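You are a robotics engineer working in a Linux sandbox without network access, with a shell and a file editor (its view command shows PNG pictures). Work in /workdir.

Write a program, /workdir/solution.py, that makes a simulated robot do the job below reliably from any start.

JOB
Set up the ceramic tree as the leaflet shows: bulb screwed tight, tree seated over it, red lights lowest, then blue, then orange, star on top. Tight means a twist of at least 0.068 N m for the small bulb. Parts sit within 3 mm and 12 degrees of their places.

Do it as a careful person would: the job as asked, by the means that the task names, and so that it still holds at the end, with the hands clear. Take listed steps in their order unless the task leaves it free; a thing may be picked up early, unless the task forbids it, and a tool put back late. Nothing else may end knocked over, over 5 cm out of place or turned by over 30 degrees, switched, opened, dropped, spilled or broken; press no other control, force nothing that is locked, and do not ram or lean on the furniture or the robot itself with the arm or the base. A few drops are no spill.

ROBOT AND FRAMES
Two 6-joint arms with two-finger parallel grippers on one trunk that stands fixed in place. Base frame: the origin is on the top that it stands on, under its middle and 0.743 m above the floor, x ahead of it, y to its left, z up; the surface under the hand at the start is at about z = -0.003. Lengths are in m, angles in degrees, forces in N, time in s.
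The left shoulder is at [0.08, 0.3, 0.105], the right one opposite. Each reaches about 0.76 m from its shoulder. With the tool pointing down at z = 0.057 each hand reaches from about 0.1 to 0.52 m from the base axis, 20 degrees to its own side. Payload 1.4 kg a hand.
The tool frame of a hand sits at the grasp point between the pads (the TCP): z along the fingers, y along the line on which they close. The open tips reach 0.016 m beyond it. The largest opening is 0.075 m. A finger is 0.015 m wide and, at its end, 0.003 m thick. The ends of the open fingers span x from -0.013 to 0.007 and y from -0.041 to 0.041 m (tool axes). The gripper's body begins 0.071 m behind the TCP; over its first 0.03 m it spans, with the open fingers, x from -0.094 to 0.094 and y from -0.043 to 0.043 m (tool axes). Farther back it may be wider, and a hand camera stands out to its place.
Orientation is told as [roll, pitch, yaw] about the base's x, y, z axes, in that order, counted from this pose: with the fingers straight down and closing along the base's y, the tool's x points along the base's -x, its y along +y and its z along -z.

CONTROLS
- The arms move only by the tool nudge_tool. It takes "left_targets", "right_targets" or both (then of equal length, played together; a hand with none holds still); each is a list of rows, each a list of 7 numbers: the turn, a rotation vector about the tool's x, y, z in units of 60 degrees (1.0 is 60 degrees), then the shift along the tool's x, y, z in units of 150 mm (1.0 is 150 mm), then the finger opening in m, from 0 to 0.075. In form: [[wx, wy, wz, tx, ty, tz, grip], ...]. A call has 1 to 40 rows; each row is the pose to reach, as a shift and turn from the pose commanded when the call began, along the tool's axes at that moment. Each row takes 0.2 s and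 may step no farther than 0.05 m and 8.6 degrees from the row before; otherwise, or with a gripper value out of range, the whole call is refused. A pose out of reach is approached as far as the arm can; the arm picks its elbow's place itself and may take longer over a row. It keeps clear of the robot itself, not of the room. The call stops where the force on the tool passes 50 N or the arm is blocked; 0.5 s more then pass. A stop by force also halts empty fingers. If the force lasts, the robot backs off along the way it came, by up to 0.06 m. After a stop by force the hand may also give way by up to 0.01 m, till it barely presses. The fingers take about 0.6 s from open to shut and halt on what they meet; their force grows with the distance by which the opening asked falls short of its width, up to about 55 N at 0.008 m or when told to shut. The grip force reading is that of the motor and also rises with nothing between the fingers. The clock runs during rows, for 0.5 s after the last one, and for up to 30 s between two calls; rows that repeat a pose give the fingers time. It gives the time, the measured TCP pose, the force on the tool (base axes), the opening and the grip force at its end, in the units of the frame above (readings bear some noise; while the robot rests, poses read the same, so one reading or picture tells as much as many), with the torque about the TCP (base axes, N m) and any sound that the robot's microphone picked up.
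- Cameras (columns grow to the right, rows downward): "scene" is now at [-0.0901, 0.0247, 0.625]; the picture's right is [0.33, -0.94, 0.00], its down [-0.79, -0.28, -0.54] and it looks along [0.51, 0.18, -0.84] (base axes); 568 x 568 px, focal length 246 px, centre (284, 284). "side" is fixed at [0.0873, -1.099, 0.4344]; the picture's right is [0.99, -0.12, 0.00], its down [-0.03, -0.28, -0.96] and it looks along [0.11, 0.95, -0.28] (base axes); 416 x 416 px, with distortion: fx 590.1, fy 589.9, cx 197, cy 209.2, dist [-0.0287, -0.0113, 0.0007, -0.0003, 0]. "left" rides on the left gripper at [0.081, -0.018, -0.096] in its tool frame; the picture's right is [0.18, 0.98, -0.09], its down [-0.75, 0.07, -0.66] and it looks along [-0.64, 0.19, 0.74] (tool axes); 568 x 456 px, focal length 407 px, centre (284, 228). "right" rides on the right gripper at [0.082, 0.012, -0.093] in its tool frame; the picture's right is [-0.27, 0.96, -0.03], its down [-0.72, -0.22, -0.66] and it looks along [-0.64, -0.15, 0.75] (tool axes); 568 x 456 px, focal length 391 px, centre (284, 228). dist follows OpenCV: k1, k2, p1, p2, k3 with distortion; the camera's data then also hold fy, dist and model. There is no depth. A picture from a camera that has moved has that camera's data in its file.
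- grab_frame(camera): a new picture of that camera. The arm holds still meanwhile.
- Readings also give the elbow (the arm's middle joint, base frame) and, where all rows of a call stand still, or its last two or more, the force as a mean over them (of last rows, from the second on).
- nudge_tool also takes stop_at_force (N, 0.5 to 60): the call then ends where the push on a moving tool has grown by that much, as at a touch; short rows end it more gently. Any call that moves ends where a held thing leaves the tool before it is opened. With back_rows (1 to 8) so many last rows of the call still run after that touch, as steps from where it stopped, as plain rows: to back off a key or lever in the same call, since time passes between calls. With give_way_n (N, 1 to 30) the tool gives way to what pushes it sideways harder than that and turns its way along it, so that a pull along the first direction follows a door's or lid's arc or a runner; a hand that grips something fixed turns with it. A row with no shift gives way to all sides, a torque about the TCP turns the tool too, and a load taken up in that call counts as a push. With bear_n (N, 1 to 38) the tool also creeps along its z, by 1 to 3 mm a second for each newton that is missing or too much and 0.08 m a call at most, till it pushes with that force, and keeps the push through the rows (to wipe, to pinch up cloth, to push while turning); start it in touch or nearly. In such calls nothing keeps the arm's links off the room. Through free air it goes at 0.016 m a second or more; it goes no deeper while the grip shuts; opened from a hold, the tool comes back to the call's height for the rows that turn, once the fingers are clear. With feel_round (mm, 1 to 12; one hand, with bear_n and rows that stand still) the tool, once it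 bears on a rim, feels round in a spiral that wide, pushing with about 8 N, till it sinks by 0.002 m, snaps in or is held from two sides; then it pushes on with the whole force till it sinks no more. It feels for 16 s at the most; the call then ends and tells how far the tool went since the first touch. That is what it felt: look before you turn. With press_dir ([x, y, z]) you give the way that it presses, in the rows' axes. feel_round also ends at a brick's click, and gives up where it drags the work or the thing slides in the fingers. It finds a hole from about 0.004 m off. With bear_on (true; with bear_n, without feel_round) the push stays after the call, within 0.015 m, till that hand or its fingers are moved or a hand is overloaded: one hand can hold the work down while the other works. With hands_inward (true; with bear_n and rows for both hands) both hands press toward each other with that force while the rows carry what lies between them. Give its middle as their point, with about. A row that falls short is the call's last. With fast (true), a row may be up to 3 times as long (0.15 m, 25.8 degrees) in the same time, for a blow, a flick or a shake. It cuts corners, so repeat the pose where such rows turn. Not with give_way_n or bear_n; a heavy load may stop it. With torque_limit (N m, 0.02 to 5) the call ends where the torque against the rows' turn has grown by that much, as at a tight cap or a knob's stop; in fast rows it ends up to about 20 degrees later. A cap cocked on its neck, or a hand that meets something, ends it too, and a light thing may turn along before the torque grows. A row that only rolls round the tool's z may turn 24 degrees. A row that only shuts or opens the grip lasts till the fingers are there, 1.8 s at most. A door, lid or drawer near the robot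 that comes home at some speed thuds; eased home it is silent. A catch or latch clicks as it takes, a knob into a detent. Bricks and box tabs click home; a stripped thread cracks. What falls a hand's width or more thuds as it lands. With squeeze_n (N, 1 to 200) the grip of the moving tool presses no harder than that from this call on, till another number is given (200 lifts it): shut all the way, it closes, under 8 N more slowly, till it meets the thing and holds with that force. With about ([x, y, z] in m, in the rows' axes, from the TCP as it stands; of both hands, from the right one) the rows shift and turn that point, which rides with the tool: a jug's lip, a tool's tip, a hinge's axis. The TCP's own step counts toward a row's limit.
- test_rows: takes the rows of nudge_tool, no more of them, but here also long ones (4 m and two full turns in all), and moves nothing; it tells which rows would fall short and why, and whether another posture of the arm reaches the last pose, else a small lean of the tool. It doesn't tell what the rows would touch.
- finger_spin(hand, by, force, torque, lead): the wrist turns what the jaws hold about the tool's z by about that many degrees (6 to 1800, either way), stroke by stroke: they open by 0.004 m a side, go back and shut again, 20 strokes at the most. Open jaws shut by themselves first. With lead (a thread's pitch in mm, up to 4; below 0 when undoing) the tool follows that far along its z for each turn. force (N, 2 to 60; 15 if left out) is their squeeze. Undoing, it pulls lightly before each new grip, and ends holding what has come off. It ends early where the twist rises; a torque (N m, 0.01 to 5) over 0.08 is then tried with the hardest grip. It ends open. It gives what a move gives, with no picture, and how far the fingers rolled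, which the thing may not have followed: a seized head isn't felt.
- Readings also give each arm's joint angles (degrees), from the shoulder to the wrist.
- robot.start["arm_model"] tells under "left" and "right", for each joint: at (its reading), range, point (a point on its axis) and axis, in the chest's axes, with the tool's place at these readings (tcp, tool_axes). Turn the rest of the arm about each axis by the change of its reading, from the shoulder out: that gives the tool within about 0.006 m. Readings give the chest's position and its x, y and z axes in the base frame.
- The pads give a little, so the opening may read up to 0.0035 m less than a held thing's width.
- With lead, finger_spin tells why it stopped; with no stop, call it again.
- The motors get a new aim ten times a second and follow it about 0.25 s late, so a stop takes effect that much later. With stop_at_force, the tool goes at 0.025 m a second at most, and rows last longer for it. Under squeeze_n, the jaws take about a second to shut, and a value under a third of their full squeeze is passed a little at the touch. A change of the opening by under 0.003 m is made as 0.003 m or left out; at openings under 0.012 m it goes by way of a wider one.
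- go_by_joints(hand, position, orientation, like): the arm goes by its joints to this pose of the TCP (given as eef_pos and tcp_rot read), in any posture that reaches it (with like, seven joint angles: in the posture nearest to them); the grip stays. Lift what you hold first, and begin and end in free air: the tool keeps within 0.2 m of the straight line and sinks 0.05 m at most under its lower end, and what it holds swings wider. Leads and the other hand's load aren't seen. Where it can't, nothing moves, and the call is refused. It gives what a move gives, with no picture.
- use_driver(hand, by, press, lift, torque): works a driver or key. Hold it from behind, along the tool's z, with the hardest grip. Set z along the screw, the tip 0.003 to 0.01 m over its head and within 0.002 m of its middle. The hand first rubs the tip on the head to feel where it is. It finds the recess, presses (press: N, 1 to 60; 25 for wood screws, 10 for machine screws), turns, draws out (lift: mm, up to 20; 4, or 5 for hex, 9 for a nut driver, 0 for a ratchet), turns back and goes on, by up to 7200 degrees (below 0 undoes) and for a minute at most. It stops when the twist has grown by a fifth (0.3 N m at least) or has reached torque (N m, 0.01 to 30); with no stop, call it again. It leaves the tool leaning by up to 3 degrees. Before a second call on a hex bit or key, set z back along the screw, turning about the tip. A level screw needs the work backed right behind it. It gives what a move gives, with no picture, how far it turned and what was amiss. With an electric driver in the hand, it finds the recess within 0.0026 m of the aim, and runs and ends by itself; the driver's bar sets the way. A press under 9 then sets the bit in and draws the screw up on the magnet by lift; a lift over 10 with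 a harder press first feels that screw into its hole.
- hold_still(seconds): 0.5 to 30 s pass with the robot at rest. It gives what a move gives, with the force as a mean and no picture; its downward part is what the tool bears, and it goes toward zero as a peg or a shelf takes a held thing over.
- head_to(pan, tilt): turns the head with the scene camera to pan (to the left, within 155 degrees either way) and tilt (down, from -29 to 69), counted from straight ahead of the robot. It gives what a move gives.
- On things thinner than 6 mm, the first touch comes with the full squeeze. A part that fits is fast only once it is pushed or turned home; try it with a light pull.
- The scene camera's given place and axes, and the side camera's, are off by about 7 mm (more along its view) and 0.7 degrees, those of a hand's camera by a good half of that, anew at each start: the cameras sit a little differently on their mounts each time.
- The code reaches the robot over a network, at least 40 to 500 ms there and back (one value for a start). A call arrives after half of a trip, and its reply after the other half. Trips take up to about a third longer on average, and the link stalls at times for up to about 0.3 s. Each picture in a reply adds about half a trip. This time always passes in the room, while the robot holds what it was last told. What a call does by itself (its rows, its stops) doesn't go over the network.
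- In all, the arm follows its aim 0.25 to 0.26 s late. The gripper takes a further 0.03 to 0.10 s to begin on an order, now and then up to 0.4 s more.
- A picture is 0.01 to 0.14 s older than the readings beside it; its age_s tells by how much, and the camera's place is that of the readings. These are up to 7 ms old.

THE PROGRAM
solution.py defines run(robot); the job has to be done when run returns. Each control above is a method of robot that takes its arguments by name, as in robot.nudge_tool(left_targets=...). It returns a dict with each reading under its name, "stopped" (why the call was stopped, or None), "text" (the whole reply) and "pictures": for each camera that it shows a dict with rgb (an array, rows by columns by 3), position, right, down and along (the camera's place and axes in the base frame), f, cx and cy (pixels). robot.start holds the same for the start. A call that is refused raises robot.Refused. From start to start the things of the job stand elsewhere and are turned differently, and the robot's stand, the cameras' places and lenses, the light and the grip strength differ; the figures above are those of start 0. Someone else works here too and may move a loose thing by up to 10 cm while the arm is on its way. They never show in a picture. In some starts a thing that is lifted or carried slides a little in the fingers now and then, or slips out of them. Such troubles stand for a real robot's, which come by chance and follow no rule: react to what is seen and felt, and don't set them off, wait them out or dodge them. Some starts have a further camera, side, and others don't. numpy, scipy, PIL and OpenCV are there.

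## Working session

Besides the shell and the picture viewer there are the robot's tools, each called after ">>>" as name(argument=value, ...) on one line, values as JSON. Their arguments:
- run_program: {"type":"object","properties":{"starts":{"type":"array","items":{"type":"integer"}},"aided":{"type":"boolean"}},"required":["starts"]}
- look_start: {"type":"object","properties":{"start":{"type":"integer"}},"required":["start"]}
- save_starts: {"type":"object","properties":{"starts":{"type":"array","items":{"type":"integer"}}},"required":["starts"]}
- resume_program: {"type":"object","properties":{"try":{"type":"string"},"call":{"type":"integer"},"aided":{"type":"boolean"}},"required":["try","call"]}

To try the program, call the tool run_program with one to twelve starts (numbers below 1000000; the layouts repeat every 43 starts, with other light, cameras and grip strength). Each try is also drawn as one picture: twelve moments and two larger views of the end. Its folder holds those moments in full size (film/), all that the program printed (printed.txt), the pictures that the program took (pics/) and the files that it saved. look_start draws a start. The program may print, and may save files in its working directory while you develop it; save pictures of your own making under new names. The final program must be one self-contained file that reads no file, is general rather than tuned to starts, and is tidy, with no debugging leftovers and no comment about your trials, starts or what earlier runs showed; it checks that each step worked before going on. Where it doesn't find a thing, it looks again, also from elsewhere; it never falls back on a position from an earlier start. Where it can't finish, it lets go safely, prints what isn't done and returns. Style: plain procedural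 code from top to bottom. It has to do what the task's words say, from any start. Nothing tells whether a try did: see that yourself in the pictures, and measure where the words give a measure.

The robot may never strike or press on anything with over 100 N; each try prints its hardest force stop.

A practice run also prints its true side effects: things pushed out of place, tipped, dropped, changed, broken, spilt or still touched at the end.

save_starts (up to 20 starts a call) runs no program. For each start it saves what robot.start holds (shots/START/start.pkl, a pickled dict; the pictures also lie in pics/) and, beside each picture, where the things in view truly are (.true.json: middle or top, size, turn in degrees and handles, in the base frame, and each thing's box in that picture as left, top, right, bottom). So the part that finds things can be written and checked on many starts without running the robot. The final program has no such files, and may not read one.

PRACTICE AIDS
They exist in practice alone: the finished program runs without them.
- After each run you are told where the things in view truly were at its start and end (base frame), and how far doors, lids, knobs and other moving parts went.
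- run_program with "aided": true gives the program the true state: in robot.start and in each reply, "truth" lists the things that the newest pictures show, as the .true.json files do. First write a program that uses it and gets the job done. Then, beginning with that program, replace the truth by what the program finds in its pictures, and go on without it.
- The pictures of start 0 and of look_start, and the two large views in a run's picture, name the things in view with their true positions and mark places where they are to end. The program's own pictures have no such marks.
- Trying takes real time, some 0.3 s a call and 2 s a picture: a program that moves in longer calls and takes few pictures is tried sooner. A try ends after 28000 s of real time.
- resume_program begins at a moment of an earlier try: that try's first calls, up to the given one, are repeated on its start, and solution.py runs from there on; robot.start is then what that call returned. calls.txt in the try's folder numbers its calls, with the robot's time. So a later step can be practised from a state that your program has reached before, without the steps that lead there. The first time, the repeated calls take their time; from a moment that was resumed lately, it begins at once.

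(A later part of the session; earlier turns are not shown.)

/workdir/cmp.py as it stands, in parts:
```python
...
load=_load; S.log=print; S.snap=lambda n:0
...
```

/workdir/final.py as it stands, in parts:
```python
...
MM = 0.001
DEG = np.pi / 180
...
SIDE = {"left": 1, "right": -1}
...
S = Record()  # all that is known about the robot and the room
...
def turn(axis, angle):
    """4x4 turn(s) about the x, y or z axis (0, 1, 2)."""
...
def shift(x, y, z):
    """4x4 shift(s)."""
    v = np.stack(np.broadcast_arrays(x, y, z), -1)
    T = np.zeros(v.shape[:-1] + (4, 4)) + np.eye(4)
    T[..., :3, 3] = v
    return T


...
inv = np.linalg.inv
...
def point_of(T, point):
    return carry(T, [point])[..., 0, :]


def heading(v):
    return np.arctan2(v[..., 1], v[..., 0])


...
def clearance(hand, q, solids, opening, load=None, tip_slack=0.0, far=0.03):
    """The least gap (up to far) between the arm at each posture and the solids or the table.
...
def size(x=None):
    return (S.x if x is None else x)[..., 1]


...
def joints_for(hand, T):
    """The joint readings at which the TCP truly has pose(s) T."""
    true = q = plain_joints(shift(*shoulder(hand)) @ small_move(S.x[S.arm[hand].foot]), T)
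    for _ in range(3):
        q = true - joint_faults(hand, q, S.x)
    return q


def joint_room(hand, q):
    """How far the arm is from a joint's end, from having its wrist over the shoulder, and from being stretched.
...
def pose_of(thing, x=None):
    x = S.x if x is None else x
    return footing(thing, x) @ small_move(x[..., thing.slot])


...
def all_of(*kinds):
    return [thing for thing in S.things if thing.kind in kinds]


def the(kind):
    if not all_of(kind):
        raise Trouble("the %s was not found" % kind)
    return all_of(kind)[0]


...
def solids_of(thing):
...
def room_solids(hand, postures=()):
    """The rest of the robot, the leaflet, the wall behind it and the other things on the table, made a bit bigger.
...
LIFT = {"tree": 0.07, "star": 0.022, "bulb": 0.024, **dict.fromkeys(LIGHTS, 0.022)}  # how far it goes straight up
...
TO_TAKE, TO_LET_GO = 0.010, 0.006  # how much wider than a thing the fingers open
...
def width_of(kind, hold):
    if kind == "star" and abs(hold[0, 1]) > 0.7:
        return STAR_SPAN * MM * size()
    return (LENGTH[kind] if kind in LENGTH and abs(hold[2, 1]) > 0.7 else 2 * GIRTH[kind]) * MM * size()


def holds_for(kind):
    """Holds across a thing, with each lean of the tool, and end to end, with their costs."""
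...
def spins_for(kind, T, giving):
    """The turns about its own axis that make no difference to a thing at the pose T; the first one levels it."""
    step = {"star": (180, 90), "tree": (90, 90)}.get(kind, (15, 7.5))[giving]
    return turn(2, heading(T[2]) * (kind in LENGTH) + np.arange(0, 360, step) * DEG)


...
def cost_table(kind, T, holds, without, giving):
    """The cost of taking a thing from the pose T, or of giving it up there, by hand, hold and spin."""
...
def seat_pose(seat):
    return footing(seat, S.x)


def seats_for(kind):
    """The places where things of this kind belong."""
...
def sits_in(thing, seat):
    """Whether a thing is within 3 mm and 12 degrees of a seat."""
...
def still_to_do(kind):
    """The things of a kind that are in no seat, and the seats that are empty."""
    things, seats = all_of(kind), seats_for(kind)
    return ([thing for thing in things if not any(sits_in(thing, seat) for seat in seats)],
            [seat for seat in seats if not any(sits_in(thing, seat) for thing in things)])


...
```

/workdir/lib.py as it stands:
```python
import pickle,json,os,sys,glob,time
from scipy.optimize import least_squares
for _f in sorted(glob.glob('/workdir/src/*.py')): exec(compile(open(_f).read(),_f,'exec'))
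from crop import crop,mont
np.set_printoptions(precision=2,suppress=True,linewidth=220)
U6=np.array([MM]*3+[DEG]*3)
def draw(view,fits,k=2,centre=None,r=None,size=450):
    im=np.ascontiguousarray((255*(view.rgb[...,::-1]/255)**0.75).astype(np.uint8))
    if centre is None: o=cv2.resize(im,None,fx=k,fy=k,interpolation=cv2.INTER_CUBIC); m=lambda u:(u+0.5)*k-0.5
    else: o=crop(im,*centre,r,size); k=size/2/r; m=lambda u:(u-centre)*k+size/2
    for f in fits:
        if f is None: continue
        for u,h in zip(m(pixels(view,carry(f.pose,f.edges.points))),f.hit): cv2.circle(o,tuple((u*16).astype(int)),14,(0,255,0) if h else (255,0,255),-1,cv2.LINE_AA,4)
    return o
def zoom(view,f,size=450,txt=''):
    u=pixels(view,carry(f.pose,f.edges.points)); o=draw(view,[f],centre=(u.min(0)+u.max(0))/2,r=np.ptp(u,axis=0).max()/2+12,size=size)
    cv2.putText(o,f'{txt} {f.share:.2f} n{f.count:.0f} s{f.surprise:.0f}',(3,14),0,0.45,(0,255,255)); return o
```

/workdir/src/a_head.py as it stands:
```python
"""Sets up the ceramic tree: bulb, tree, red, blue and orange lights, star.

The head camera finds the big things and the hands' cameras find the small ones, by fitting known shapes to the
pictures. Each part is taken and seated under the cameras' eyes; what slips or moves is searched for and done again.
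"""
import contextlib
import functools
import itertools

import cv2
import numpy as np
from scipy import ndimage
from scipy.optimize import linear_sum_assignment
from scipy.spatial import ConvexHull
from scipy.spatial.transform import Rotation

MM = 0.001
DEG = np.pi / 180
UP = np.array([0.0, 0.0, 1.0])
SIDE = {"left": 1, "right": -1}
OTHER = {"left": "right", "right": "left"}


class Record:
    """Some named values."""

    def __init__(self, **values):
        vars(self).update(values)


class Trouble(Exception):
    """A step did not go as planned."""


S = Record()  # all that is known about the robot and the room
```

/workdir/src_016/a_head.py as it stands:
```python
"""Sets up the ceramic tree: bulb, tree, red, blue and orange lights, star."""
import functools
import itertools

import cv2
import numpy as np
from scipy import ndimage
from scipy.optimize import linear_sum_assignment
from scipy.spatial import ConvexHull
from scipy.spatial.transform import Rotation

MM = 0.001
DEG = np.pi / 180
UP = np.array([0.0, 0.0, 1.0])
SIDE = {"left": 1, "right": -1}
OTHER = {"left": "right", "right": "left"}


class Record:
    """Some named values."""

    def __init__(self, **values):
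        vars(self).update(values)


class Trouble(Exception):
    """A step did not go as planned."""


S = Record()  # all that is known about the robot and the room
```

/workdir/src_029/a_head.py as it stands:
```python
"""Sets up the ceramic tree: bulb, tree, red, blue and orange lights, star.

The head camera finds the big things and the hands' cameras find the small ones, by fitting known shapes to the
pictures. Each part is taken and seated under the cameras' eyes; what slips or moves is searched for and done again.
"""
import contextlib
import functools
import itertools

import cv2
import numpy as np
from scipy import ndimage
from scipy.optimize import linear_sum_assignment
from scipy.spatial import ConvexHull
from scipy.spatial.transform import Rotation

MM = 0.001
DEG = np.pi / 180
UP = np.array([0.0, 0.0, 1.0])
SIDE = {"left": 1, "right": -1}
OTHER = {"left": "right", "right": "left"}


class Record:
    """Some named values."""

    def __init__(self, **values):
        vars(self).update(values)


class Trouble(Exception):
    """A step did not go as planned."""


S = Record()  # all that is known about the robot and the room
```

```bash
cd /workdir && cat > why4.py <<'E'
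from cmp import *
np.set_printoptions(linewidth=200,precision=1,suppress=True)
load(f'runs/{sys.argv[1]}/snap_{sys.argv[2]}.pkl'); kind=sys.argv[3]
loose,seats=still_to_do(kind); t=loose[0]; T=seat_pose(seats[0])
print('leaflet heading',heading(S.leaflet[:,0])/DEG,'seat in leaflet',point_of(inv(S.leaflet),T[:3,3])/MM,'base in leaflet',point_of(inv(S.leaflet),pose_of(the('base'))[:3,3])/MM,'size',size())
holds,hc=holds_for(kind); sp=spins_for(kind,T,True); tools=(T@sp@holds[:,None]); op=width_of(kind,holds[0])+TO_LET_GO
for h in SIDE:
    q=joints_for(h,shift(0,0,np.array([0,.5,1])*LIFT[kind])[:,None]@tools.reshape(-1,4,4)); jr=joint_room(h,q).min(0); ok=np.flatnonzero(jr>1*DEG)
    g0=clearance(h,q[0,ok],[],op,tip_slack=.007)/MM
    gt={x.kind+str(x.number):np.array([clearance(h,q[l,ok],solids_of(x),op,tip_slack=.007)/MM for l in range(3)]) for x in all_of('tree','base','red') if x is not t}
    gr=clearance(h,q[0,ok],room_solids(h),op,tip_slack=.007)/MM
    G=np.min([g.min(0) for g in gt.values()]+[gr],0)
    for k in np.argsort(-G)[:10]:
        i,j=divmod(ok[k],len(sp)); print(h,'spot',i//27,'lean',(i%27)*10-130,'spin',j*7.5,'jr %.1f self %.1f room %.1f'%(jr[ok[k]]/DEG,g0[k],gr[k]),{n:g[:,k] for n,g in gt.items() if g[:,k].min()<g0[k]-.01 and g[:,k].min()<8},(q[0,ok[k]]/DEG).round())
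E
python why4.py 029_start113 0468 red; cat src/h_room.py | head -120; grep -n 'LEAFLET' src/*.py; head -12 runs/029_start113/log.txt | cut -c1-150
```

```text
leaflet heading -49.63472651247338 seat in leaflet [-93.6  37.9  38.9] base in leaflet [-159.6    2.9   -0.2] size 1.0397541907650556
left spot 4 lean 10 spin 22.5 jr 1.1 self 30.0 room 30.0 {'tree1': array([0. , 1.6, 1.9])} [-20.  42.  63.  75.  13. -77.]
left spot 4 lean 30 spin 30.0 jr 5.4 self 30.0 room 30.0 {'tree1': array([-1. ,  0.1,  4.3])} [-13.  45.  66.  75.  32. -76.]
left spot 2 lean 30 spin 30.0 jr 4.3 self 30.0 room 30.0 {'tree1': array([-1.2,  2.3,  4.7])} [-13.  44.  65.  76.  32. -76.]
left spot 2 lean 20 spin 30.0 jr 5.3 self 30.0 room 30.0 {'tree1': array([-1.2,  2.9,  5. ])} [-16.  41.  66.  74.  23. -80.]
left spot 1 lean 30 spin 30.0 jr 5.1 self 30.0 room 30.0 {'tree1': array([-1.4,  0.4,  3.7])} [-13.  44.  65.  75.  32. -76.]
left spot 0 lean 30 spin 30.0 jr 6.0 self 30.0 room 30.0 {'tree1': array([-1.7, -1.2,  3.2])} [-13.  44.  66.  74.  32. -76.]
left spot 3 lean 30 spin 30.0 jr 5.6 self 30.0 room 30.0 {'tree1': array([-1.9, -0.6,  3.2])} [-13.  44.  66.  75.  32. -76.]
left spot 2 lean 40 spin 30.0 jr 2.7 self 30.0 room 30.0 {'tree1': array([-2.1,  1.4,  4.4])} [-11.  49.  63.  80.  41. -70.]
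left spot 0 lean 10 spin 22.5 jr 1.8 self 30.0 room 30.0 {'tree1': array([-2.4, -1.1, -0.5])} [-20.  41.  63.  74.  13. -77.]
left spot 1 lean 20 spin 30.0 jr 6.1 self 30.0 room 30.0 {'tree1': array([-2.6,  2.6,  4.8])} [-16.  41.  67.  73.  23. -81.]
right spot 2 lean -50 spin 52.5 jr 41.0 self 30.0 room -0.4 {'tree1': array([-3.5, -1.3,  1.9])} [ 37.  31.  86.  19. -34. -32.]
right spot 2 lean -50 spin 45.0 jr 46.4 self 30.0 room 12.7 {'tree1': array([-5.5, -4.1, -0.2])} [ 39.  29.  91.  13. -28. -25.]
right spot 1 lean -50 spin 52.5 jr 41.3 self 30.0 room -1.2 {'tree1': array([-5.9, -2. , -0.2])} [ 37.  31.  86.  18. -34. -32.]
right spot 3 lean -50 spin 52.5 jr 42.4 self 30.0 room -4.3 {'tree1': array([-6.1, -0.2,  0.1])} [ 37.  31.  87.  17. -34. -33.]
right spot 4 lean -50 spin 52.5 jr 41.4 self 30.0 room -1.3 {'tree1': array([-6.8, -2.4, -1. ])} [ 37.  32.  86.  18. -33. -32.]
right spot 2 lean -50 spin 37.5 jr 50.7 self 30.0 room 22.7 {'tree1': array([-7. , -6.8, -2.4])} [ 40.  27.  94.   8. -21. -18.]
right spot 2 lean -60 spin 45.0 jr 50.9 self 13.4 room -7.5 {'tree1': array([-2.5, -0.7,  5.7])} [ 37.  25. 103.  -6. -33. -21.]
right spot 1 lean -50 spin 45.0 jr 46.7 self 30.0 room 10.4 {'tree1': array([-8. , -4.7, -2.4])} [ 39.  29.  91.  12. -28. -25.]
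right spot 3 lean -60 spin 37.5 jr 58.6 self 6.5 room 6.2 {'tree1': array([-8.2, -8.2, -1.6])} [ 38.  24. 108. -13. -25. -15.]
right spot 2 lean -60 spin 37.5 jr 58.7 self 13.4 room 8.5 {'tree1': array([-8.3, -5.1,  2.9])} [ 39.  23. 107. -11. -25. -15.]

# ---------------------------------------------------------------- finding the big things with the head camera

GRID = np.stack(np.mgrid[-0.1:0.85:0.006, -0.7:0.8:0.006, :1], -1)[:, :, 0]  # places all over the table
CARD = turn(1, 28 * DEG)  # the leaflet leans back from its lower edge
LEAFLET = [part(carry(CARD, oblong(210, 148.5, 0, 8)[:, [2, 0, 1]] + (0, 0, 151)), "white", reverse=0.6, solid=False)]


def on_table(mm, degrees):
    """The doubt about a thing that stands flat."""
    return doubt_of(np.array([mm, mm, 0.1]), np.array([0.05, 0.05, degrees]))


def disc(radius):
    return cv2.getStructuringElement(cv2.MORPH_ELLIPSE, (2 * int(radius) + 1,) * 2)


def from_above(view, image, height):
    """A picture laid out over GRID at a height above the table."""
    points = carry(inv(view.pose), GRID + UP * (table_height() + height))
    return sample(image.astype(np.float32), pixels(view, points))


def at_height(view, uv, height):
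    """The points that pixels show, if they lie at this height above the table."""
    eye, ray = view.pose[:3, 3], rays(view, uv) @ view.pose[:3, :3].T
    return eye + ray * (table_height() + height - eye[2]) / np.minimum(ray[..., 2:], -0.05)


def best_places(score, count):
    tops = np.argwhere(score >= ndimage.maximum_filter(score, 15))
    return [GRID[i, j] for i, j in sorted(tops, key=lambda at: -score[tuple(at)])[:count]]


def blob_score(view, colour, height, inner, outer):
    """How much a disc about each place stands out, on all sides, from what is round it."""
    image = cv2.GaussianBlur(from_above(view, view.log @ STANDS_OUT[colour], height), (0, 0), 1)
    score = 0
    for a in np.arange(16) * np.pi / 8:
        within, beyond = (ndimage.shift(image, np.array([np.cos(a), np.sin(a)]) * r / 0.006, order=0, mode="nearest")
                          for r in (inner, outer))
        score = score + (within - beyond) / (np.abs(within - beyond) + 0.12)
    return score * (1 - from_above(view, covered(view, hiders(view)), height))


def best_fit(view, parts, anchors, doubt, thing=None):
    """Of several poses on the table, the one from which the shape fits the picture best: (fit, pose)."""
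    others = hiders(view, thing)
    fits = [fit_shape(view, parts, as_seen(view, shift(0, 0, table_height()) @ T), doubt, others) for T in anchors]
    fit = max(filter(None, fits), key=lambda f: f.count * f.share ** 2, default=None)
    if fit is None:
        return None, None
    T = view.pose @ scaled(fit.pose, size())
    return fit, shift(*at_height(view, pixels(view, fit.pose[:3, 3]), 0)[:2], 0) @ turn(2, heading(T[:, 0]))


def table_colour(view):
    near = (length(GRID - (0.25, 0, 0)) < 0.3) & (from_above(view, covered(view, hiders(view)), 0) == 0)
    return np.median(from_above(view, view.log, 0)[near], axis=0)


def tree_guesses(view):
    """Places and turns at which bright spots lie like the tree's cups round something dark or green."""
    free = 1 - covered(view, hiders(view))
    spots = cv2.morphologyEx(view.log @ np.float32(STANDS_OUT["white"]), cv2.MORPH_TOPHAT, disc(5))
    spots = np.clip(cv2.dilate(cv2.GaussianBlur(spots, (0, 0), 1), disc(1)), 0, 0.6) * free
    green = np.clip((view.log - table_colour(view)) @ STANDS_OUT["green"], 0, 0.5) * free
    body = sum(cv2.GaussianBlur(from_above(view, green, z), (0, 0), 3) for z in (0.02, 0.06, 0.1))
    if S.leaflet is not None:
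        body *= from_above(view, covered(view, [(LEAFLET, inv(view.pose) @ S.leaflet, 0)]), 0) == 0
    scores = np.zeros((12,) + body.shape)
    for cups in CUPS.values():
        level = from_above(view, spots, cups[0][2] * MM * size())
        for k, score in enumerate(scores):
            for cup in carry(turn(2, k * 7.5 * DEG), cups) * MM * size():
                score += ndimage.shift(level, -cup[:2] / 0.006, order=0) * body
    return [shift(*at) @ turn(2, yaw * DEG) for at in best_places(scores.max(0), 5) for yaw in range(0, 90, 15)]


def find_big(view, thing):
    """Looks for the base, the board or the tree all over the table."""
    if thing.kind == "base":
        yaw = heading(pose_of(thing)[:, 0])
        guesses = [shift(*at) @ turn(2, yaw) for at in best_places(blob_score(view, "white", 0.012, 0.045, 0.078), 6)]
    elif thing.kind == "board":
        guesses = [shift(*at) @ turn(2, yaw * DEG) for yaw in range(0, 360, 18)
                   for at in best_places(blob_score(view, "wood", 0.012, 0.065, 0.145), 2)]
    else:
        guesses = tree_guesses(view)
    fit, T = best_fit(view, SHAPES[thing.kind], guesses, on_table(16, 7) + doubt_of(np.array([0, 0, 12]), 0.5))
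    S.log("find_big", thing.kind, fit and fit.share, fit and T[:2, 3] / MM)  # DEV
    if fit is not None and fit.share > (0.45 if thing.kind == "tree" else 0.55):
        set_pose(thing, None, T, on_table(15, 5))
        track(view, thing)
        thing.sure = False
        S.bottles = [bottle for bottle in S.bottles if gap_at(bottle.foot, solids_of(thing)) > 0.025]


def find_leaflet(view):
    """The pose of the middle of the leaflet's lower edge, or None."""
    ink = cv2.morphologyEx(view.log.mean(-1), cv2.MORPH_BLACKHAT, disc(4)) > 0.3
    ink = ink & (cv2.dilate(covered(view, hiders(view)), disc(4)) == 0)
    guesses = []
    for at in best_places(ndimage.gaussian_filter(from_above(view, ink, 0.15), 12, mode="constant"), 2):
        places = GRID[length(GRID - at + 0.07 * unit(at)) < 0.26]
        for yaw in np.arange(-60, 61, 3) * DEG:
            T = shift(0, 0, table_height()) @ turn(2, yaw)
            edges = outline(view, LEAFLET, inv(view.pose) @ shift(*places.mean(0)) @ T, spacing=14)
            if len(edges.points) > 8:
                uv = pixels(view, carry(inv(view.pose), carry(T, edges.points)[:, None] + places))
                score = edge_strength(view, edges, uv, 2.5).mean(0)
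                guesses.append((score.max(), shift(*places[score.argmax()]) @ turn(2, yaw)))
    guesses = [T for _, T in sorted(guesses, key=lambda guess: -guess[0])[:8]]
    parts = [part(LEAFLET[0].corners / MM / size(), "white", reverse=0.6, solid=False)]
    fit, T = best_fit(view, parts, guesses, on_table(12, 2) + doubt_of(np.array([0, 0, 8]), 1))
    S.fits.append(("leaflet", fit))  # DEV
    return shift(0, 0, table_height()) @ T if fit is not None and fit.share > 0.45 else None


def unlike(view, ground):
src/h_room.py:6:LEAFLET = [part(carry(CARD, oblong(210, 148.5, 0, 8)[:, [2, 0, 1]] + (0, 0, 151)), "white", reverse=0.6, solid=False)]
src/h_room.py:70:        body *= from_above(view, covered(view, [(LEAFLET, inv(view.pose) @ S.leaflet, 0)]), 0) == 0
src/h_room.py:108:            edges = outline(view, LEAFLET, inv(view.pose) @ shift(*places.mean(0)) @ T, spacing=14)
src/h_room.py:114:    parts = [part(LEAFLET[0].corners / MM / size(), "white", reverse=0.6, solid=False)]
src/h_room.py:132:        shapes.append((LEAFLET, inv(view.pose) @ S.leaflet, 0))
src/j_find.py:38:        shapes.append((LEAFLET, inv(view.pose) @ S.leaflet, 0))
14 16s p6 find_big base 0.863 [389.9,111.9]
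14 16s p6 find_big tree 0.632 [565.6,203.5]
14 16s p6 find_big board 0.852 [212.6,-12.8]
16 25s p7 SNAP next
18 30s p8 settle base left 26
20 35s p9 settle base left 25
27 51s p12 settle tree left 41
32 66s p13 settle tree right 39
34 71s p14 settle board right -139
37 78s p15 settle board right -140
37 78s p15 leaflet moved [-8.9,-2.3,3.0] bottles [[79.2,21.5,2.7]]
47 102s p18 pull [1.2,-0.7,0.3,-1.4,0.2,0.9]
```

```bash
cd /workdir && cat src/d_plan.py; grep -n 'def room_solids' -A22 src/*.py
```

```text
# ---------------------------------------------------------------- keeping clear
# The arm is a set of balls; the room is a list of rods, boxes and upright cones.

def row_of_balls(a, b, radius, count):
    return np.c_[np.linspace(a, b, count), np.full(count, radius)]


def wrapped(balls):
    """One convex shape round some balls."""
    return [part(np.concatenate([lathe([(0, -r), (r, -r / 2), (r, r / 2), (0, r)], at, 6) for *at, r in balls / MM]),
                 "dark", 0)]


ARM_BALLS = {
    1: row_of_balls((0, 0, 0.11), (0, 0, 0.264), 0.052, 4),
    2: np.r_[row_of_balls((-0.06, 0, 0.05), (-0.06, 0, 0.2), 0.04, 5), [(-0.06, 0, 0.245, 0.05)]],
    3: np.array([(0, 0, 0.035, 0.04), (-0.065, 0, 0.074, 0.046), (-0.05, 0, 0.04, 0.036)]),
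    5: np.r_[row_of_balls((0, 0, -0.005), (0, 0, 0.065), 0.039, 4), [(-0.035, 0, 0.068, 0.027)],
             [(x, y, 0.094, 0.022) for x in (-0.039, -0.013, 0.013, 0.039) for y in (-0.03, 0, 0.03)]],
}
ARM_SHAPES = {k: wrapped(balls) for k, balls in ARM_BALLS.items()}
# One finger as balls in mm: x, distance from the pad, z, radius.
FINGER_BALLS = MM * np.array([
    (5, 1.5, 14, 2.2), (1.5, 1.5, 14, 2.2), (-2, 1.5, 14, 2.2), (4.5, 2, 9, 2.8), (-1, 2, 9, 2.8), (-6.5, 2, 9, 2.8),
    (4, 2.7, 3, 3.5), (-4, 2.7, 3, 3.5), (-11, 2.7, 3, 3.5), (3, 3.7, -4, 4.7), (-7, 3.7, -4, 4.7),
    (-16, 3.7, -4, 4.7), (2, 5, -13, 6.5), (-10, 5, -13, 6.5), (-22, 5, -13, 6.5), (1, 7, -24, 9),
    (-15, 7, -24, 9), (-30, 7, -24, 9), (-2, 9.5, -38, 12), (-24, 9.5, -38, 12), (-44, 9.5, -38, 12),
    (-4, 12, -55, 16), (-32, 12, -55, 16), (-62, 12, -53, 17), (-84, 12, -59, 18)])


def camera_balls(hand):
    case = point_of(mount_of(hand), (0, 0, -0.015))
    return np.r_[row_of_balls((0, case[1] / 3, -0.12), case, 0.015, 5)[:-1], [(*case, 0.027)]]


def hand_balls(hand, opening):
    """Balls for the fingers, the camera and its stalk, in the tool's frame."""
    finger = FINGER_BALLS + (0, opening / 2, 0, 0)
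    balls = np.r_[finger, finger * (1, -1, 1, 1), camera_balls(hand)]
    balls[:, 3] += 0.02 * length(balls[:, [0, 2]] - (0, 0.014))  # the farther from the tips, the less exactly it goes
    return balls


def robot_balls(hand, q, opening, load=None):
    """Centres (..., n, 3) and radii of the balls of an arm and of what it holds."""
    frames = links(hand, q)
    groups = [(frames[k], balls) for k, balls in ARM_BALLS.items()] + [(frames[6], hand_balls(hand, opening))]
    if load is not None:
        groups.append((frames[6], load))
    return (np.concatenate([carry(T, balls[:, :3]) for T, balls in groups], -2),
            np.concatenate([balls[:, 3] for _, balls in groups]))


def rod(a, b, radius):
    a, b = np.asarray(a, float), np.asarray(b, float)
    return "rod", (a + b) / 2, np.linalg.norm(b - a) / 2 + radius, (a, b, radius)


def box(T, half):
    return "box", T[:3, 3], np.linalg.norm(half), (inv(T), np.asarray(half, float))


def cone(foot, height, r_low, r_high):
    return "cone", foot + UP * height / 2, np.hypot(height / 2, max(r_low, r_high)), (foot, height, r_low, r_high)


def distance_to(solid, p):
    kind, _, _, measures = solid
    if kind == "rod":
        a, b, radius = measures
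        t = np.clip((p - a) @ (b - a) / ((b - a) @ (b - a) + 1e-12), 0, 1)
        return np.linalg.norm(p - a - t[:, None] * (b - a), axis=1) - radius
    if kind == "box":
        out = np.abs(carry(measures[0], p)) - measures[1]
        return np.linalg.norm(np.maximum(out, 0), axis=1) + np.minimum(out.max(1), 0)
    foot, height, r_low, r_high = measures
    r, z = np.hypot(p[:, 0] - foot[0], p[:, 1] - foot[1]) - r_low, p[:, 2] - foot[2]
    dr = r_high - r_low
    t = np.clip((r * dr + z * height) / (dr * dr + height * height), 0, 1)
    side = np.hypot(r - t * dr, z - t * height)
    top, bottom = np.hypot(np.maximum(r - dr, 0), z - height), np.hypot(np.maximum(r, 0), z)
    inside = (z > 0) & (z < height) & (r < dr * z / height)
    return np.minimum(side, np.minimum(top, bottom)) * np.where(inside, -1, 1)


def gap_at(points, solids):
    return np.min([distance_to(solid, np.atleast_2d(points)) for solid in solids], axis=0)


def clearance(hand, q, solids, opening, load=None, tip_slack=0.0, far=0.03):
    """The least gap (up to far) between the arm at each posture and the solids or the table.

    tip_slack is added to the gap between the fingertips and the table."""
    centres, radii = robot_balls(hand, np.atleast_2d(q), opening, load)
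    count = len(centres)
    p, r = centres.reshape(-1, 3), np.tile(radii, count)
    gap = p[:, 2] - table_height() - r
    gap = np.minimum(gap + np.where((r < 0.004) & (gap > 0), tip_slack, 0), far)
    for solid in solids:
        middle, reach = solid[1], solid[2] + far
        near = np.flatnonzero(np.abs(p[:, 2] - middle[2]) < reach + r)
        near = near[((p[near] - middle) ** 2).sum(1) < (reach + r[near]) ** 2]
        if len(near):
            gap[near] = np.minimum(gap[near], distance_to(solid, p[near]) - r[near])
    own = len(ARM_BALLS[1]) + len(ARM_BALLS[2]) + len(ARM_BALLS[3])
    upper_arm = centres[:, :1] + (centres[:, 1:2] - centres[:, :1]) * np.arange(-2, 3)[:, None]
    trunk = np.concatenate([upper_arm, np.broadcast_to(shoulder(hand) - UP * 0.065, (count, 1, 3))], 1)
    between = (length(centres[:, own:, None] - trunk[:, None]) - ([0.057] + [0.052] * 5)).min(2) - radii[own:]
    return np.minimum(gap.reshape(count, -1).min(1), between.min(1))


def parked(hand):
    return np.array([25 * SIDE[hand], -40, 100, 50, 0, 0]) * DEG


def robot_solids(hand, postures):
    """The parts of the robot that this arm has to keep clear of, with the other arm in these postures."""
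    other = OTHER[hand]
    solids = [cone(-0.02 * UP, 0.125, 0.064, 0.058), rod((0.012, 0, 0.07), (-0.14, 0, 0.62), 0.042),
              rod((-0.11, 0, 0.62), (-0.11, 0, 0.66), 0.09), cone(shoulder(other) * (1, 1, 0), 0.1, 0.046, 0.05)]
    solids += [box(shift(0.06, shoulder(side)[1], 0), (0.045, 0.109, 0.033)) for side in SIDE]
    for q in postures:
        frames = links(other, q)
        for k, a, b, radius in [(1, (0, 0, 0), (0, 0, 0.264), 0.065), (2, (-0.05, 0, 0.03), (-0.06, 0, 0.245), 0.06),
                                (3, (-0.06, 0, 0.07), (0, 0, 0.06), 0.06), (5, (0, 0, 0), (0, 0, 0.1), 0.085),
                                (6, (0, -0.035, -0.005), (0, 0.035, -0.005), 0.04),
                                (6, (0, 0, -0.115), (0.09, 0, -0.11), 0.05)]:
            solids.append(rod(point_of(frames[k], a), point_of(frames[k], b), radius))
        for tree in set(riders(other)) & set(all_of("tree")):
            solids.append(rod(*carry(frames[6] @ inv(hold_on(tree)), [(0, 0, 0.02), (0, 0, 0.07)]), 0.085))
    return solids


REACH = np.array([0.45, 0.45, 0.4, 0.27, 0.2, 0.14])  # how far the hand goes for a radian of each joint


def between_postures(a, b, step):
    count = int(np.ceil(np.linalg.norm((b - a) * REACH) / step)) + 1
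    return np.linspace(a, b, max(count, 2))


def effort(a, b):
    return length((a - b) * (REACH + 0.15))


def find_way(hand, start, goal, solids, opening, load=None, margin=0.016):
    """Postures from start to goal along which the arm keeps clear; ways grow from both ends till they meet."""
    ends = clearance(hand, np.array([start, goal]), solids, opening, load)

    def is_free(a, b):
        for step in (0.06, 0.012):
            q = between_postures(a, b, step)
            need = np.full(len(q), margin)
            for end, gap in zip((start, goal), ends):
                need = np.minimum(need, gap - 0.002 + 0.15 * length((q - end) * REACH))
            if (clearance(hand, q, solids, opening, load) < need).any():
                return False
        return True

    def extend(ways, via):
        for way in ways[:1] + sorted(ways[1:], key=lambda way: effort(way[-1], via))[:2]:
            if is_free(way[-1], via):
                ways.append(way + [via])
                return ways[-1]

    def shortened(way):
        skip = next((k for k in range(len(way) - 1, 1, -1) if is_free(way[0], way[k])), 1)
        return way[:1] + shortened(way[skip:]) if way else []

    if is_free(start, goal):
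        return [start, goal]
    from_start, from_goal = [[start]], [[goal]]
    for spread in (0.12, 0.25, 0.45, 0.7) * 3:
        share = S.random.uniform(-0.2, 1.2, (150, 1)) + S.random.normal(0, spread / 2, (150, 6))
        vias = start + np.clip(share, 0, 1) * (goal - start) + S.random.normal(0, spread * 0.5, (150, 6))
        vias[:, 1:3] -= S.random.uniform(0, spread * 1.5, (150, 2))
        vias = vias[joint_room(hand, vias) > 2 * DEG]
        vias = vias[clearance(hand, vias, solids, opening, load) > margin + 0.006] if len(vias) else vias
        for via in sorted(vias[:30], key=lambda via: effort(start, via) + effort(via, goal)):
            there, back = extend(from_start, via), extend(from_goal, via)
            if there and back:
                return shortened(there + back[-2::-1])
    if margin > 0.01:
        return find_way(hand, start, goal, solids, opening, load, 0.007)
    raise Trouble("no free way for the %s arm" % hand)


src/i_look.py:27:def room_solids(hand, postures=()):
src/i_look.py-28-    """The rest of the robot, the leaflet, the wall behind it and the other things on the table, made a bit bigger.
src/i_look.py-29-
src/i_look.py-30-    Unless its postures are given, the other arm counts as parked if it isn't busy."""
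src/i_look.py-31-    solids = robot_solids(hand, postures or S.arm[OTHER[hand]].busy or [parked(OTHER[hand])])
src/i_look.py-32-    solids += [rod(bottle.foot, bottle.foot + UP * 0.23, bottle.radius + 0.02) for bottle in S.bottles]
src/i_look.py-33-    solids += [solid for kind, solid in S.ghosts if kind in missing()]
src/i_look.py-34-    if S.leaflet is not None:
src/i_look.py-35-        solids += [box(S.leaflet @ CARD @ shift(0.04, 0, 0.15), (0.052, 0.225, 0.165)),
src/i_look.py-36-                   box(S.leaflet @ shift(0.1, 0, 0), (0.11, 0.225, 0.03)),
src/i_look.py-37-                   box(S.leaflet @ shift(0.39, 0, 0), (0.2, 1.5, 1.5))]
src/i_look.py-38-    return solids
src/i_look.py-39-
src/i_look.py-40-
src/i_look.py-41-def all_solids(hand, postures=()):
src/i_look.py-42-    return room_solids(hand, postures) + things_solids(riders(hand))
src/i_look.py-43-
src/i_look.py-44-
src/i_look.py-45-def balls_of(kind, T):
src/i_look.py-46-    """Balls round a thing that has the pose T."""
src/i_look.py-47-    along = {"tree": [(25, 25), (65, 55), (110, 48), (150, 20)], "star": [(3, 3), (14, 6), (38.5, 23)],
src/i_look.py-48-             "bulb": [(6.5, 6.6), (15, 7), (31, 11.1), (44, 9)]}.get(kind, [(2.4, 2.4), (17, 6.5), (25, 6), (34, 4.5)])
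src/i_look.py-49-    balls = [(0, 0, z, r) for z, r in along]
```

```bash
cd /workdir && grep -H ' move ' runs/02[5-9]*/log.txt runs/030*/log.txt | awk '{for(i=1;i<=NF;i++) if($i=="cost" && $(i+1)>9) print}' | cut -c1-150; sed -n 1,26p src/i_look.py; sed -n 45,60p src/i_look.py; grep -n 'CUPS\|^STEM\|^HEAD\|^CUP\b' src/c_shapes.py
```

```text
runs/025_start14/log.txt:454 748s p144 move red 74 right None cost 10.1 lean -180
runs/025_start23/log.txt:56 126s p23 move bulb 54 right None cost 10.2 lean -180
runs/026_start19/log.txt:348 690s p119 move red 64 right None cost 10.9 lean -120
runs/026_start29/log.txt:366 590s p124 move red 69 right None cost 11.8 lean -180
runs/026_start3/log.txt:345 574s p115 move red 32 left None cost 10.3 lean -180
runs/027_start44/log.txt:59 142s p23 move bulb 75 right None cost 10.5 lean -180
runs/027_start47/log.txt:724 1282s p257 move orange 62 right None cost 10.1 lean -180
runs/027_start55/log.txt:58 131s p24 move bulb 110 right None cost 9.38 lean -180
runs/027_start56/log.txt:86 224s p31 move bulb 150 right None cost 9.85 lean -180
runs/027_start56/log.txt:1086 1657s p390 move orange 159 right None cost 9.11 lean -180
runs/027_start58/log.txt:52 105s p23 move bulb 74 left None cost 9.18 lean -180
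runs/027_start64/log.txt:64 184s p25 move bulb 105 left None cost 9.82 lean -180
runs/027_start71/log.txt:454 851s p143 move red 70 right None cost 9.82 lean -100
runs/027_start71/log.txt:522 960s p166 move red 71 left None cost 9.05 lean -180
runs/027_start71/log.txt:866 1473s p299 move orange 93 left None cost 10.1 lean -180
runs/028_start104/log.txt:870 1385s p308 move star 90 right None cost 12.7 lean 90
runs/028_start105/log.txt:560 1063s p165 move red 87 left None cost 13.9 lean -180
runs/028_start89/log.txt:355 626s p109 move red 31 right None cost 11.6 lean -120
runs/028_start89/log.txt:431 755s p138 move red 32 right None cost 11.1 lean -120
runs/029_start109/log.txt:61 149s p24 move bulb 80 right None cost 9.94 lean -180
runs/029_start112/log.txt:785 1416s p250 move orange 54 left None cost 9.06 lean 110
runs/029_start130/log.txt:54 143s p24 move bulb 85 right None cost 9.44 lean -180
runs/029_start142/log.txt:58 125s p24 move bulb 78 right None cost 10.3 lean -180
runs/030_start109/log.txt:57 141s p23 move bulb 73 right None cost 9.35 lean -180
runs/030_start110/log.txt:742 1442s p218 move red 212 right None cost 9.8 lean -90
runs/030_start110/log.txt:2015 4387s p578 move red 437 right None cost 11.6 lean 100

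# ---------------------------------------------------------------- getting about and looking with the hands

def solids_of(thing):
    T, s = pose_of(thing), size() * MM
    if thing.kind == "board":
        return [box(T @ shift(0, 0, BOARD[2] * s / 2), BOARD * (s, s, s / 2))]
    if thing.kind == "base":
        return [cone(spot_on(thing, (0, 0, z)), height * s, r0 * s, r1 * s)
                for z, height, r0, r1 in [(0, 14, 62, 60), (14, 16, 53, 46), (30, 13, 11, 11)]
                ] + [box(T @ shift(0, 0, 34 * s), (22 * s, 22 * s, 5 * s))]
    if thing.kind == "tree":
        cups = [cone(spot_on(thing, (x, y, z - 12)), 12 * s, 8 * s, 8 * s) for x, y, z in sum(CUPS.values(), [])]
        return cups + [cone(spot_on(thing, (0, 0, z0)), (z1 - z0) * s, r0 * s, r1 * s)
                       for z0, z1, r0, r1 in BRANCHES + [(163, 187, 10.4, 10.4)]]
    if thing.kind == "star":
        return [box(T @ shift(0, 0, 40.5 * s), (22 * s, 6 * s, 21 * s)),
                rod(T[:3, 3], spot_on(thing, (0, 0, 20)), 5 * s)]
    rods = [(6, 20, 6.8), (29, 36, 11.1), (40, 47, 6.8)] if thing.kind == "bulb" else [(2, 36, 2.6), (15, 27, 6.2)]
    return [rod(spot_on(thing, (0, 0, z0)), spot_on(thing, (0, 0, z1)), r * s) for z0, z1, r in rods]


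def things_solids(without=()):
    return [solid for thing in S.things if thing not in without for solid in solids_of(thing)]


def balls_of(kind, T):
    """Balls round a thing that has the pose T."""
    along = {"tree": [(25, 25), (65, 55), (110, 48), (150, 20)], "star": [(3, 3), (14, 6), (38.5, 23)],
             "bulb": [(6.5, 6.6), (15, 7), (31, 11.1), (44, 9)]}.get(kind, [(2.4, 2.4), (17, 6.5), (25, 6), (34, 4.5)])
    balls = [(0, 0, z, r) for z, r in along]
    if kind == "tree":
        balls += [(*at, 14) for at in lathe([(62, 14)], count=16)] + [(*at, 14) for at in lathe([(36, 14)], count=8)]
    balls = np.array(balls) * MM * size()
    return np.c_[carry(T, balls[:, :3]), balls[:, 3]]


def load_of(hand):
    for thing in riders(hand):
        return balls_of(thing.kind, inv(tool_at(hand)) @ pose_of(thing))


30:CUPS = {"red": round_about(71.3, 19.7, 45), "blue": round_about(57.4, 64.7, 0), "orange": round_about(42.3, 109.9, 45)}
35:STEM = [(1.1, 0), (1.95, 0.9), (2.35, 2.2), (2.35, 11.3)]
36:HEAD = [(5.7, 11.3), (6.2, 17), (6.2, 22), (5.7, 27), (4.5, 32), (2.85, 36), (1.2, 38.8)]
45:    for cup in sum(CUPS.values(), []):
```

```bash
cd /workdir && cat > seatstat.py <<'E'
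from cmp import *
np.set_printoptions(linewidth=200,precision=1,suppress=True)
leans=np.arange(-130,131,10); lying=(leans<=-60)|(leans>=50)
ds=sorted(glob.glob('runs/02[5-9]_*'))[int(sys.argv[1])::2]
for d in ds:
    load(sorted(glob.glob(d+'/snap*'))[-1])
    holds,hc=holds_for('red'); out=[]
    for kind,wo in (('red',all_of('blue','orange','star')),):
        for s in seats_for(kind):
            own=[t for t in all_of(kind) if sits_in(t,s)]
            c=(cost_table(kind,seat_pose(s),holds,wo+own,True).min(2)+hc)[:,:135].reshape(10,27).min(0)
            out.append('%5.1f/%5.1f'%(c.min(),c[lying].min()))
    b=pose_of(the('base'))
    print(d[5:].ljust(13),(b[:2,3]/MM).round(),'yaw %3d'%(heading(b[:,0])/DEG%90),'leaf %4d'%(point_of(inv(S.leaflet),b[:3,3])[0]/MM),'size %.2f'%size(),' '.join(out),flush=True)
E
(python seatstat.py 0 > scratch/ss0.txt &  python seatstat.py 1 > scratch/ss1.txt; wait); cat scratch/ss0.txt scratch/ss1.txt | sort
```

```text
025_start10   [306. 176.] yaw  66 leaf -190 size 1.03   0.7/  2.1   0.9/  1.5   0.7/  1.4   0.8/  1.5
025_start11   [249. 213.] yaw  57 leaf -198 size 0.96   0.9/  2.7   1.0/  1.8   0.9/  2.1   0.9/  2.7
025_start14   [288. 148.] yaw  16 leaf -177 size 1.04   0.7/  1.4   0.9/  1.4   0.7/  1.4   0.9/  1.5
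025_start16   [282. 244.] yaw  45 leaf -154 size 1.01   0.8/  1.5   0.8/  1.8   0.9/  1.5   1.1/  3.9
025_start17   [329. 205.] yaw  29 leaf -284 size 1.01   1.3/  2.9   0.8/  1.5   1.0/  1.6   0.9/  2.0
025_start2    [287.  12.] yaw   7 leaf -184 size 0.99   0.9/  1.5   0.9/  1.5   0.8/  2.1   0.9/  1.5
025_start23   [350. 136.] yaw  74 leaf -127 size 0.96   1.1/  2.2   1.0/  1.6   0.9/  1.6   1.0/  2.4
025_start4    [288.  63.] yaw  15 leaf -149 size 0.96   1.0/  1.9   1.0/  1.8   1.0/  1.6   1.0/  1.7
025_start6    [224. 177.] yaw   0 leaf -263 size 0.98   0.9/  2.0   1.9/  2.7   1.0/  1.9   0.9/  1.8
025_start7    [361. 170.] yaw  35 leaf -128 size 0.99   0.8/  1.8   1.3/  4.7   0.8/  1.7   0.9/  1.6
026_start0    [238. 142.] yaw  25 leaf -236 size 1.06   0.8/  1.6   0.8/  1.4   0.7/  1.5   0.8/  1.4
026_start17   [333. 204.] yaw  31 leaf -281 size 1.01   1.4/  2.9   0.8/  1.5   0.9/  1.5   0.8/  1.9
026_start18   [261. 206.] yaw  14 leaf -222 size 0.95   0.9/  2.2   2.7/  3.0   0.9/  2.0   1.0/  1.9
026_start19   [246. 128.] yaw  46 leaf -215 size 1.02   0.8/  1.8   0.8/  1.5   0.8/  1.5   0.8/  1.7
026_start20   [227. 181.] yaw  37 leaf -218 size 1.03   0.7/  1.4   0.7/  1.6   0.8/  1.5   0.8/  1.7
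026_start25   [297. 123.] yaw  77 leaf -147 size 0.96   0.8/  2.0   1.1/  1.6   0.8/  1.6   0.8/  2.0
026_start26   [294. 114.] yaw  76 leaf -157 size 1.06   0.7/  1.5   0.8/  1.3   0.7/  1.4   0.8/  1.4
026_start27   [373. 107.] yaw  22 leaf -161 size 1.04   0.9/  1.4   0.8/  1.4   0.8/  1.4   2.6/ 67.8
026_start29   [278. 180.] yaw  15 leaf -211 size 0.94   0.8/  3.3   0.8/  2.0   1.5/  2.2   0.8/  1.7
026_start3    [301. 108.] yaw  51 leaf -210 size 0.98   0.9/  1.8   0.8/  1.6   0.9/  1.6   0.9/  2.6
027_start44   [297. 193.] yaw  25 leaf -142 size 0.97   1.0/  4.1   1.0/  1.8   1.3/  2.3   1.0/  1.9
027_start45   [294.  11.] yaw   7 leaf -184 size 1.00   0.8/  2.1   0.9/  1.5   0.9/  1.5   0.9/  1.5
027_start47   [288.  66.] yaw  14 leaf -145 size 0.96   1.0/  1.8   1.0/  1.6   1.0/  1.7   1.0/  1.9
027_start48   [294. 107.] yaw  13 leaf -196 size 1.05   0.7/  1.4   0.8/  1.4   0.7/  1.4   0.8/  1.6
027_start51   [256. 215.] yaw  25 leaf -223 size 1.01   1.0/  1.7   1.0/  1.7   2.2/  2.2   0.9/  1.6
027_start55   [363. 172.] yaw  88 leaf -197 size 1.00   0.9/  1.9   0.9/  1.5   0.9/  1.5   1.0/  1.7
027_start56   [370.  70.] yaw   4 leaf -125 size 0.98   0.9/  1.6   0.9/  1.6   0.9/  1.6   0.9/  1.7
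027_start58   [328. 186.] yaw  53 leaf -259 size 0.97   0.9/  1.6   0.9/  1.6   0.9/  2.0   1.0/  2.7
027_start64   [261. 320.] yaw  14 leaf -176 size 0.98   0.9/  2.3   1.5/  1.9   0.9/  1.6   0.9/  2.6
027_start67   [344. 133.] yaw  12 leaf -178 size 1.02   0.9/  1.5   0.8/  1.5   0.8/  1.5   1.0/  3.9
027_start71   [242. 216.] yaw  71 leaf -217 size 1.09   0.8/  1.6   0.7/  1.9   0.9/  1.8   0.7/  1.3
028_start100  [281. 149.] yaw  16 leaf -176 size 1.04   0.7/  1.4   0.9/  1.5   0.7/  1.4   0.8/  1.5
028_start102  [280. 248.] yaw  46 leaf -151 size 1.01   0.9/ 29.4   0.8/  1.5   0.9/  1.7   0.8/  1.7
028_start103  [335. 203.] yaw  31 leaf -282 size 1.01   0.8/  1.9   1.0/  1.8   0.8/  1.6   1.0/  2.2
028_start104  [247. 207.] yaw  11 leaf -223 size 0.95   0.9/  2.2   2.2/  2.9   0.9/  1.7   1.0/  1.7
028_start105  [252. 134.] yaw  47 leaf -217 size 1.02   0.8/  1.8   0.8/  1.5   0.8/  1.5   0.8/  1.7
028_start106  [225. 178.] yaw  42 leaf -217 size 1.03   0.9/  1.8   0.9/  1.4   0.8/  1.7   0.8/  1.5
028_start86   [243. 144.] yaw  25 leaf -244 size 1.06   0.8/  1.6   0.8/  1.4   0.8/  1.6   0.8/  1.4
028_start89   [297. 106.] yaw  55 leaf -215 size 0.98   0.9/  1.7   0.8/  1.6   0.9/  1.6   0.9/  2.5
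028_start92   [222. 169.] yaw   1 leaf -236 size 0.98   0.9/  2.0   2.2/  2.6   0.9/  2.2   0.9/  1.8
028_start93   [365. 169.] yaw  33 leaf -127 size 0.98   0.9/  1.5   0.9/  1.6   0.9/  1.8   2.8/ 42.4
028_start96   [301. 175.] yaw  66 leaf -190 size 1.03   0.8/  2.1   0.9/  1.4   0.8/  1.4   0.9/  1.4
028_start97   [252. 210.] yaw  54 leaf -200 size 0.96   0.9/  2.7   1.0/  1.6   0.9/  1.6   0.9/  2.6
029_start109  [358. 136.] yaw  72 leaf -129 size 0.96   1.3/  2.3   1.0/  1.6   1.0/  1.6   1.0/  3.6
029_start110  [340. 128.] yaw  12 leaf -173 size 1.02   0.8/  1.6   0.9/  1.5   0.9/  1.5   1.1/ 28.4
029_start111  [300. 125.] yaw  77 leaf -132 size 0.96   1.0/  2.1   1.1/  1.6   1.0/  1.6   1.0/  1.6
029_start112  [293. 113.] yaw  76 leaf -149 size 1.07   0.7/  1.5   0.8/  1.3   0.7/  1.4   0.8/  1.4
029_start113  [379. 107.] yaw  22 leaf -159 size 1.04   0.9/  1.4   0.9/  1.4   0.9/  1.7  27.1/ 58.2
029_start114  [245. 215.] yaw  71 leaf -216 size 1.09   0.9/  1.6   0.7/  1.3   0.8/  1.8   0.7/  1.9
029_start115  [279. 172.] yaw  17 leaf -184 size 0.94   1.0/  1.9   1.5/  2.3   1.0/  2.0   1.0/  2.2
029_start130  [297. 196.] yaw  19 leaf -139 size 0.97   1.3/ 23.4   1.1/  1.8   1.3/  1.8   1.0/  1.8
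029_start131  [294.   6.] yaw   7 leaf -181 size 1.00   0.9/  1.5   0.9/  1.5   0.9/  1.5   0.8/  2.4
029_start133  [292.  65.] yaw  16 leaf -149 size 0.96   1.0/  1.6   1.0/  1.6   1.0/  1.7   1.1/  1.8
029_start141  [361. 166.] yaw  89 leaf -200 size 1.00   0.8/  1.8   0.9/  1.5   0.8/  1.5   1.0/  1.5
029_start142  [372.  68.] yaw   4 leaf -123 size 0.98   0.8/  1.6   0.9/  1.6   0.9/  2.0   0.9/  1.9
```

```bash
cd /workdir && sed -n 25,70p src/c_shapes.py; grep -n 'def turn\b' -A12 src/a_head.py; grep -n 'def small_move' -A10 src/a_head.py; cat > seatstat2.py <<'E'
from cmp import *
np.set_printoptions(linewidth=200,precision=1,suppress=True)
leans=np.arange(-130,131,10); lying=(leans<=-60)|(leans>=50)
for d in ['026_start27','028_start102','028_start93','029_start110','029_start113','029_start130']:
    load(sorted(glob.glob('runs/'+d+'/snap*'))[-1])
    holds,hc=holds_for('red'); kind='red'; wo=all_of('blue','orange','star')
    def cost(s,T):
        own=[t for t in all_of(kind) if sits_in(t,s)]
        c=(cost_table(kind,T,holds,wo+own,True).min(2)+hc)[:,:135].reshape(10,27).min(0); return c.min(),c[lying].min()
    s=max(seats_for(kind),key=lambda s:cost(s,seat_pose(s))[1]); out=[]
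    for tilt in (0,2,3,4,6):
        a=heading(s.anchor[:,3])
        out.append('%d: %5.1f/%5.1f'%(tilt,*cost(s,seat_pose(s)@shift(0,0,.006)@turn(2,a)@turn(1,tilt*DEG)@turn(2,-a)@shift(0,0,-.006))))
    print(d,'  '.join(out),flush=True)
E
python seatstat2.py; grep -h -E ' (red|blue|orange) \[.*tilt.*yaw' runs/02[5-8]*/log.txt | awk '{print $(NF-2)}' | sort -n | uniq -c
```

```text
    return [(radius * np.cos(a), radius * np.sin(a), z) for a in (first + 90 * np.arange(4)) * DEG]


LIGHTS = ("red", "blue", "orange")
ORDER = ("bulb", "tree") + LIGHTS + ("star",)
CUPS = {"red": round_about(71.3, 19.7, 45), "blue": round_about(57.4, 64.7, 0), "orange": round_about(42.3, 109.9, 45)}
BRANCHES = [(0, 50, 66, 33), (45, 94, 53, 22), (90, 136, 38, 14), (134, 163, 24, 10)]  # two heights, two radii
BOARD = np.array([87.9, 94.9, 15.2])  # half its width and depth, and its height
HOLES = [((i - 1.5) * 41.9, (j - 1.5) * 41.9, BOARD[2]) for i in range(4) for j in range(3)]
STAR_HOLE, BULB_HOLE = (21, 73, BOARD[2]), (-63, 73, BOARD[2])
STEM = [(1.1, 0), (1.95, 0.9), (2.35, 2.2), (2.35, 11.3)]
HEAD = [(5.7, 11.3), (6.2, 17), (6.2, 22), (5.7, 27), (4.5, 32), (2.85, 36), (1.2, 38.8)]
THREAD = [(1.6, 0), (5.95, 4.2), (5.95, 14.6)]
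GLASS = [(6, 14.6), (10.9, 28), (11.1, 33), (10.1, 39), (8.45, 45), (5.95, 50), (3.85, 53.3)]
MIDDLE = {"tree": 90, "base": 20, "board": 8, "star": 38.5, "bulb": 32, **dict.fromkeys(LIGHTS, 22)}
GIRTH = {"tree": 10.4, "star": 5.8, "bulb": 11.1, **dict.fromkeys(LIGHTS, 6.2)}  # half its width where it is held


def tree_shape():
    parts = []
    for cup in sum(CUPS.values(), []):
        parts += [part(lathe([(7.8, -12.2), (7.8, 0)], cup), "white", reverse=0.4),
                  part(lathe([(3.75, 0)], cup), "dark", 0.6, solid=False)]
    parts += [part(lathe([(10.4, 163.3), (10.4, 187)]), "green", 0.7, reverse=0.3),
              part(lathe([(3.85, 187)]), "dark", 0.4, solid=False)]
    return parts + [part(lathe([(r0 - 3, z0 + 1), (r1 - 1.5, z1)], count=12), "green", 0)
                    for z0, z1, r0, r1 in BRANCHES]


def base_shape():
    return [part(lathe([(61.2, 5.9), (61.2, 7.5), (57.6, 13)], count=64), "white", 0.6, reverse=0.2),
            part(lathe([(51.5, 16), (46, 29.5)], count=64), "white", reverse=0.2),
            part(np.r_[oblong(22, 22, 34.7), oblong(19, 19, 38.9)], "crease", 0.5, reverse=0.15),
            part(lathe([(10.4, 38.9), (10.4, 43)]), "brass"), part(lathe([(7.6, 43)]), "dark", 0.3, solid=False)]


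def board_shape():
    slab = part(np.r_[oblong(*BOARD[:2], 0, 7), oblong(*BOARD, 7)], "wood")
    return [slab] + [part(lathe([(2.8, 0)], hole, 16), "dark", solid=False) for hole in HOLES]


def star_shape():
    parts = [part(lathe(STEM), "yellow"), part(lathe([(5.5, 11.3), (5.5, 30)]), "yellow")]
    for point in np.arange(5) * 72:
        corners = [(23.2, point), (10.2, point + 36), (10.2, point - 36), (9.2, point + 180)]
        parts.append(part([(r * np.sin(a * DEG), y, 38.5 + r * np.cos(a * DEG))
026_start27 0:   2.6/ 67.8  2:   7.0/ 53.3  3:   7.0/ 43.7  4:   7.2/ 37.1  6:   3.5/ 20.5
028_start102 0:   0.9/ 29.4  2:   0.5/ 51.0  3:   0.4/ 47.5  4:   0.5/ 33.9  6:   0.5/ 33.7
028_start93 0:   2.8/ 42.4  2:   1.9/ 22.5  3:   3.1/ 24.4  4:   3.3/ 26.5  6:   3.2/ 19.7
029_start110 0:   1.1/ 28.4  2:   1.1/ 29.2  3:   1.1/ 30.1  4:   1.1/ 28.4  6:   1.1/ 28.0
029_start113 0:  27.1/ 58.2  2:  26.5/ 68.9  3:  23.8/ 65.4  4:  28.0/ 50.8  6:   4.6/ 48.4
029_start130 0:   1.3/ 23.4  2:   0.9/  inf  3:   0.7/ 69.1  4:   0.6/  inf  6:   0.7/  inf
    163 0
    255 1
     48 2
     25 3
     12 4
     11 5
      2 6
```

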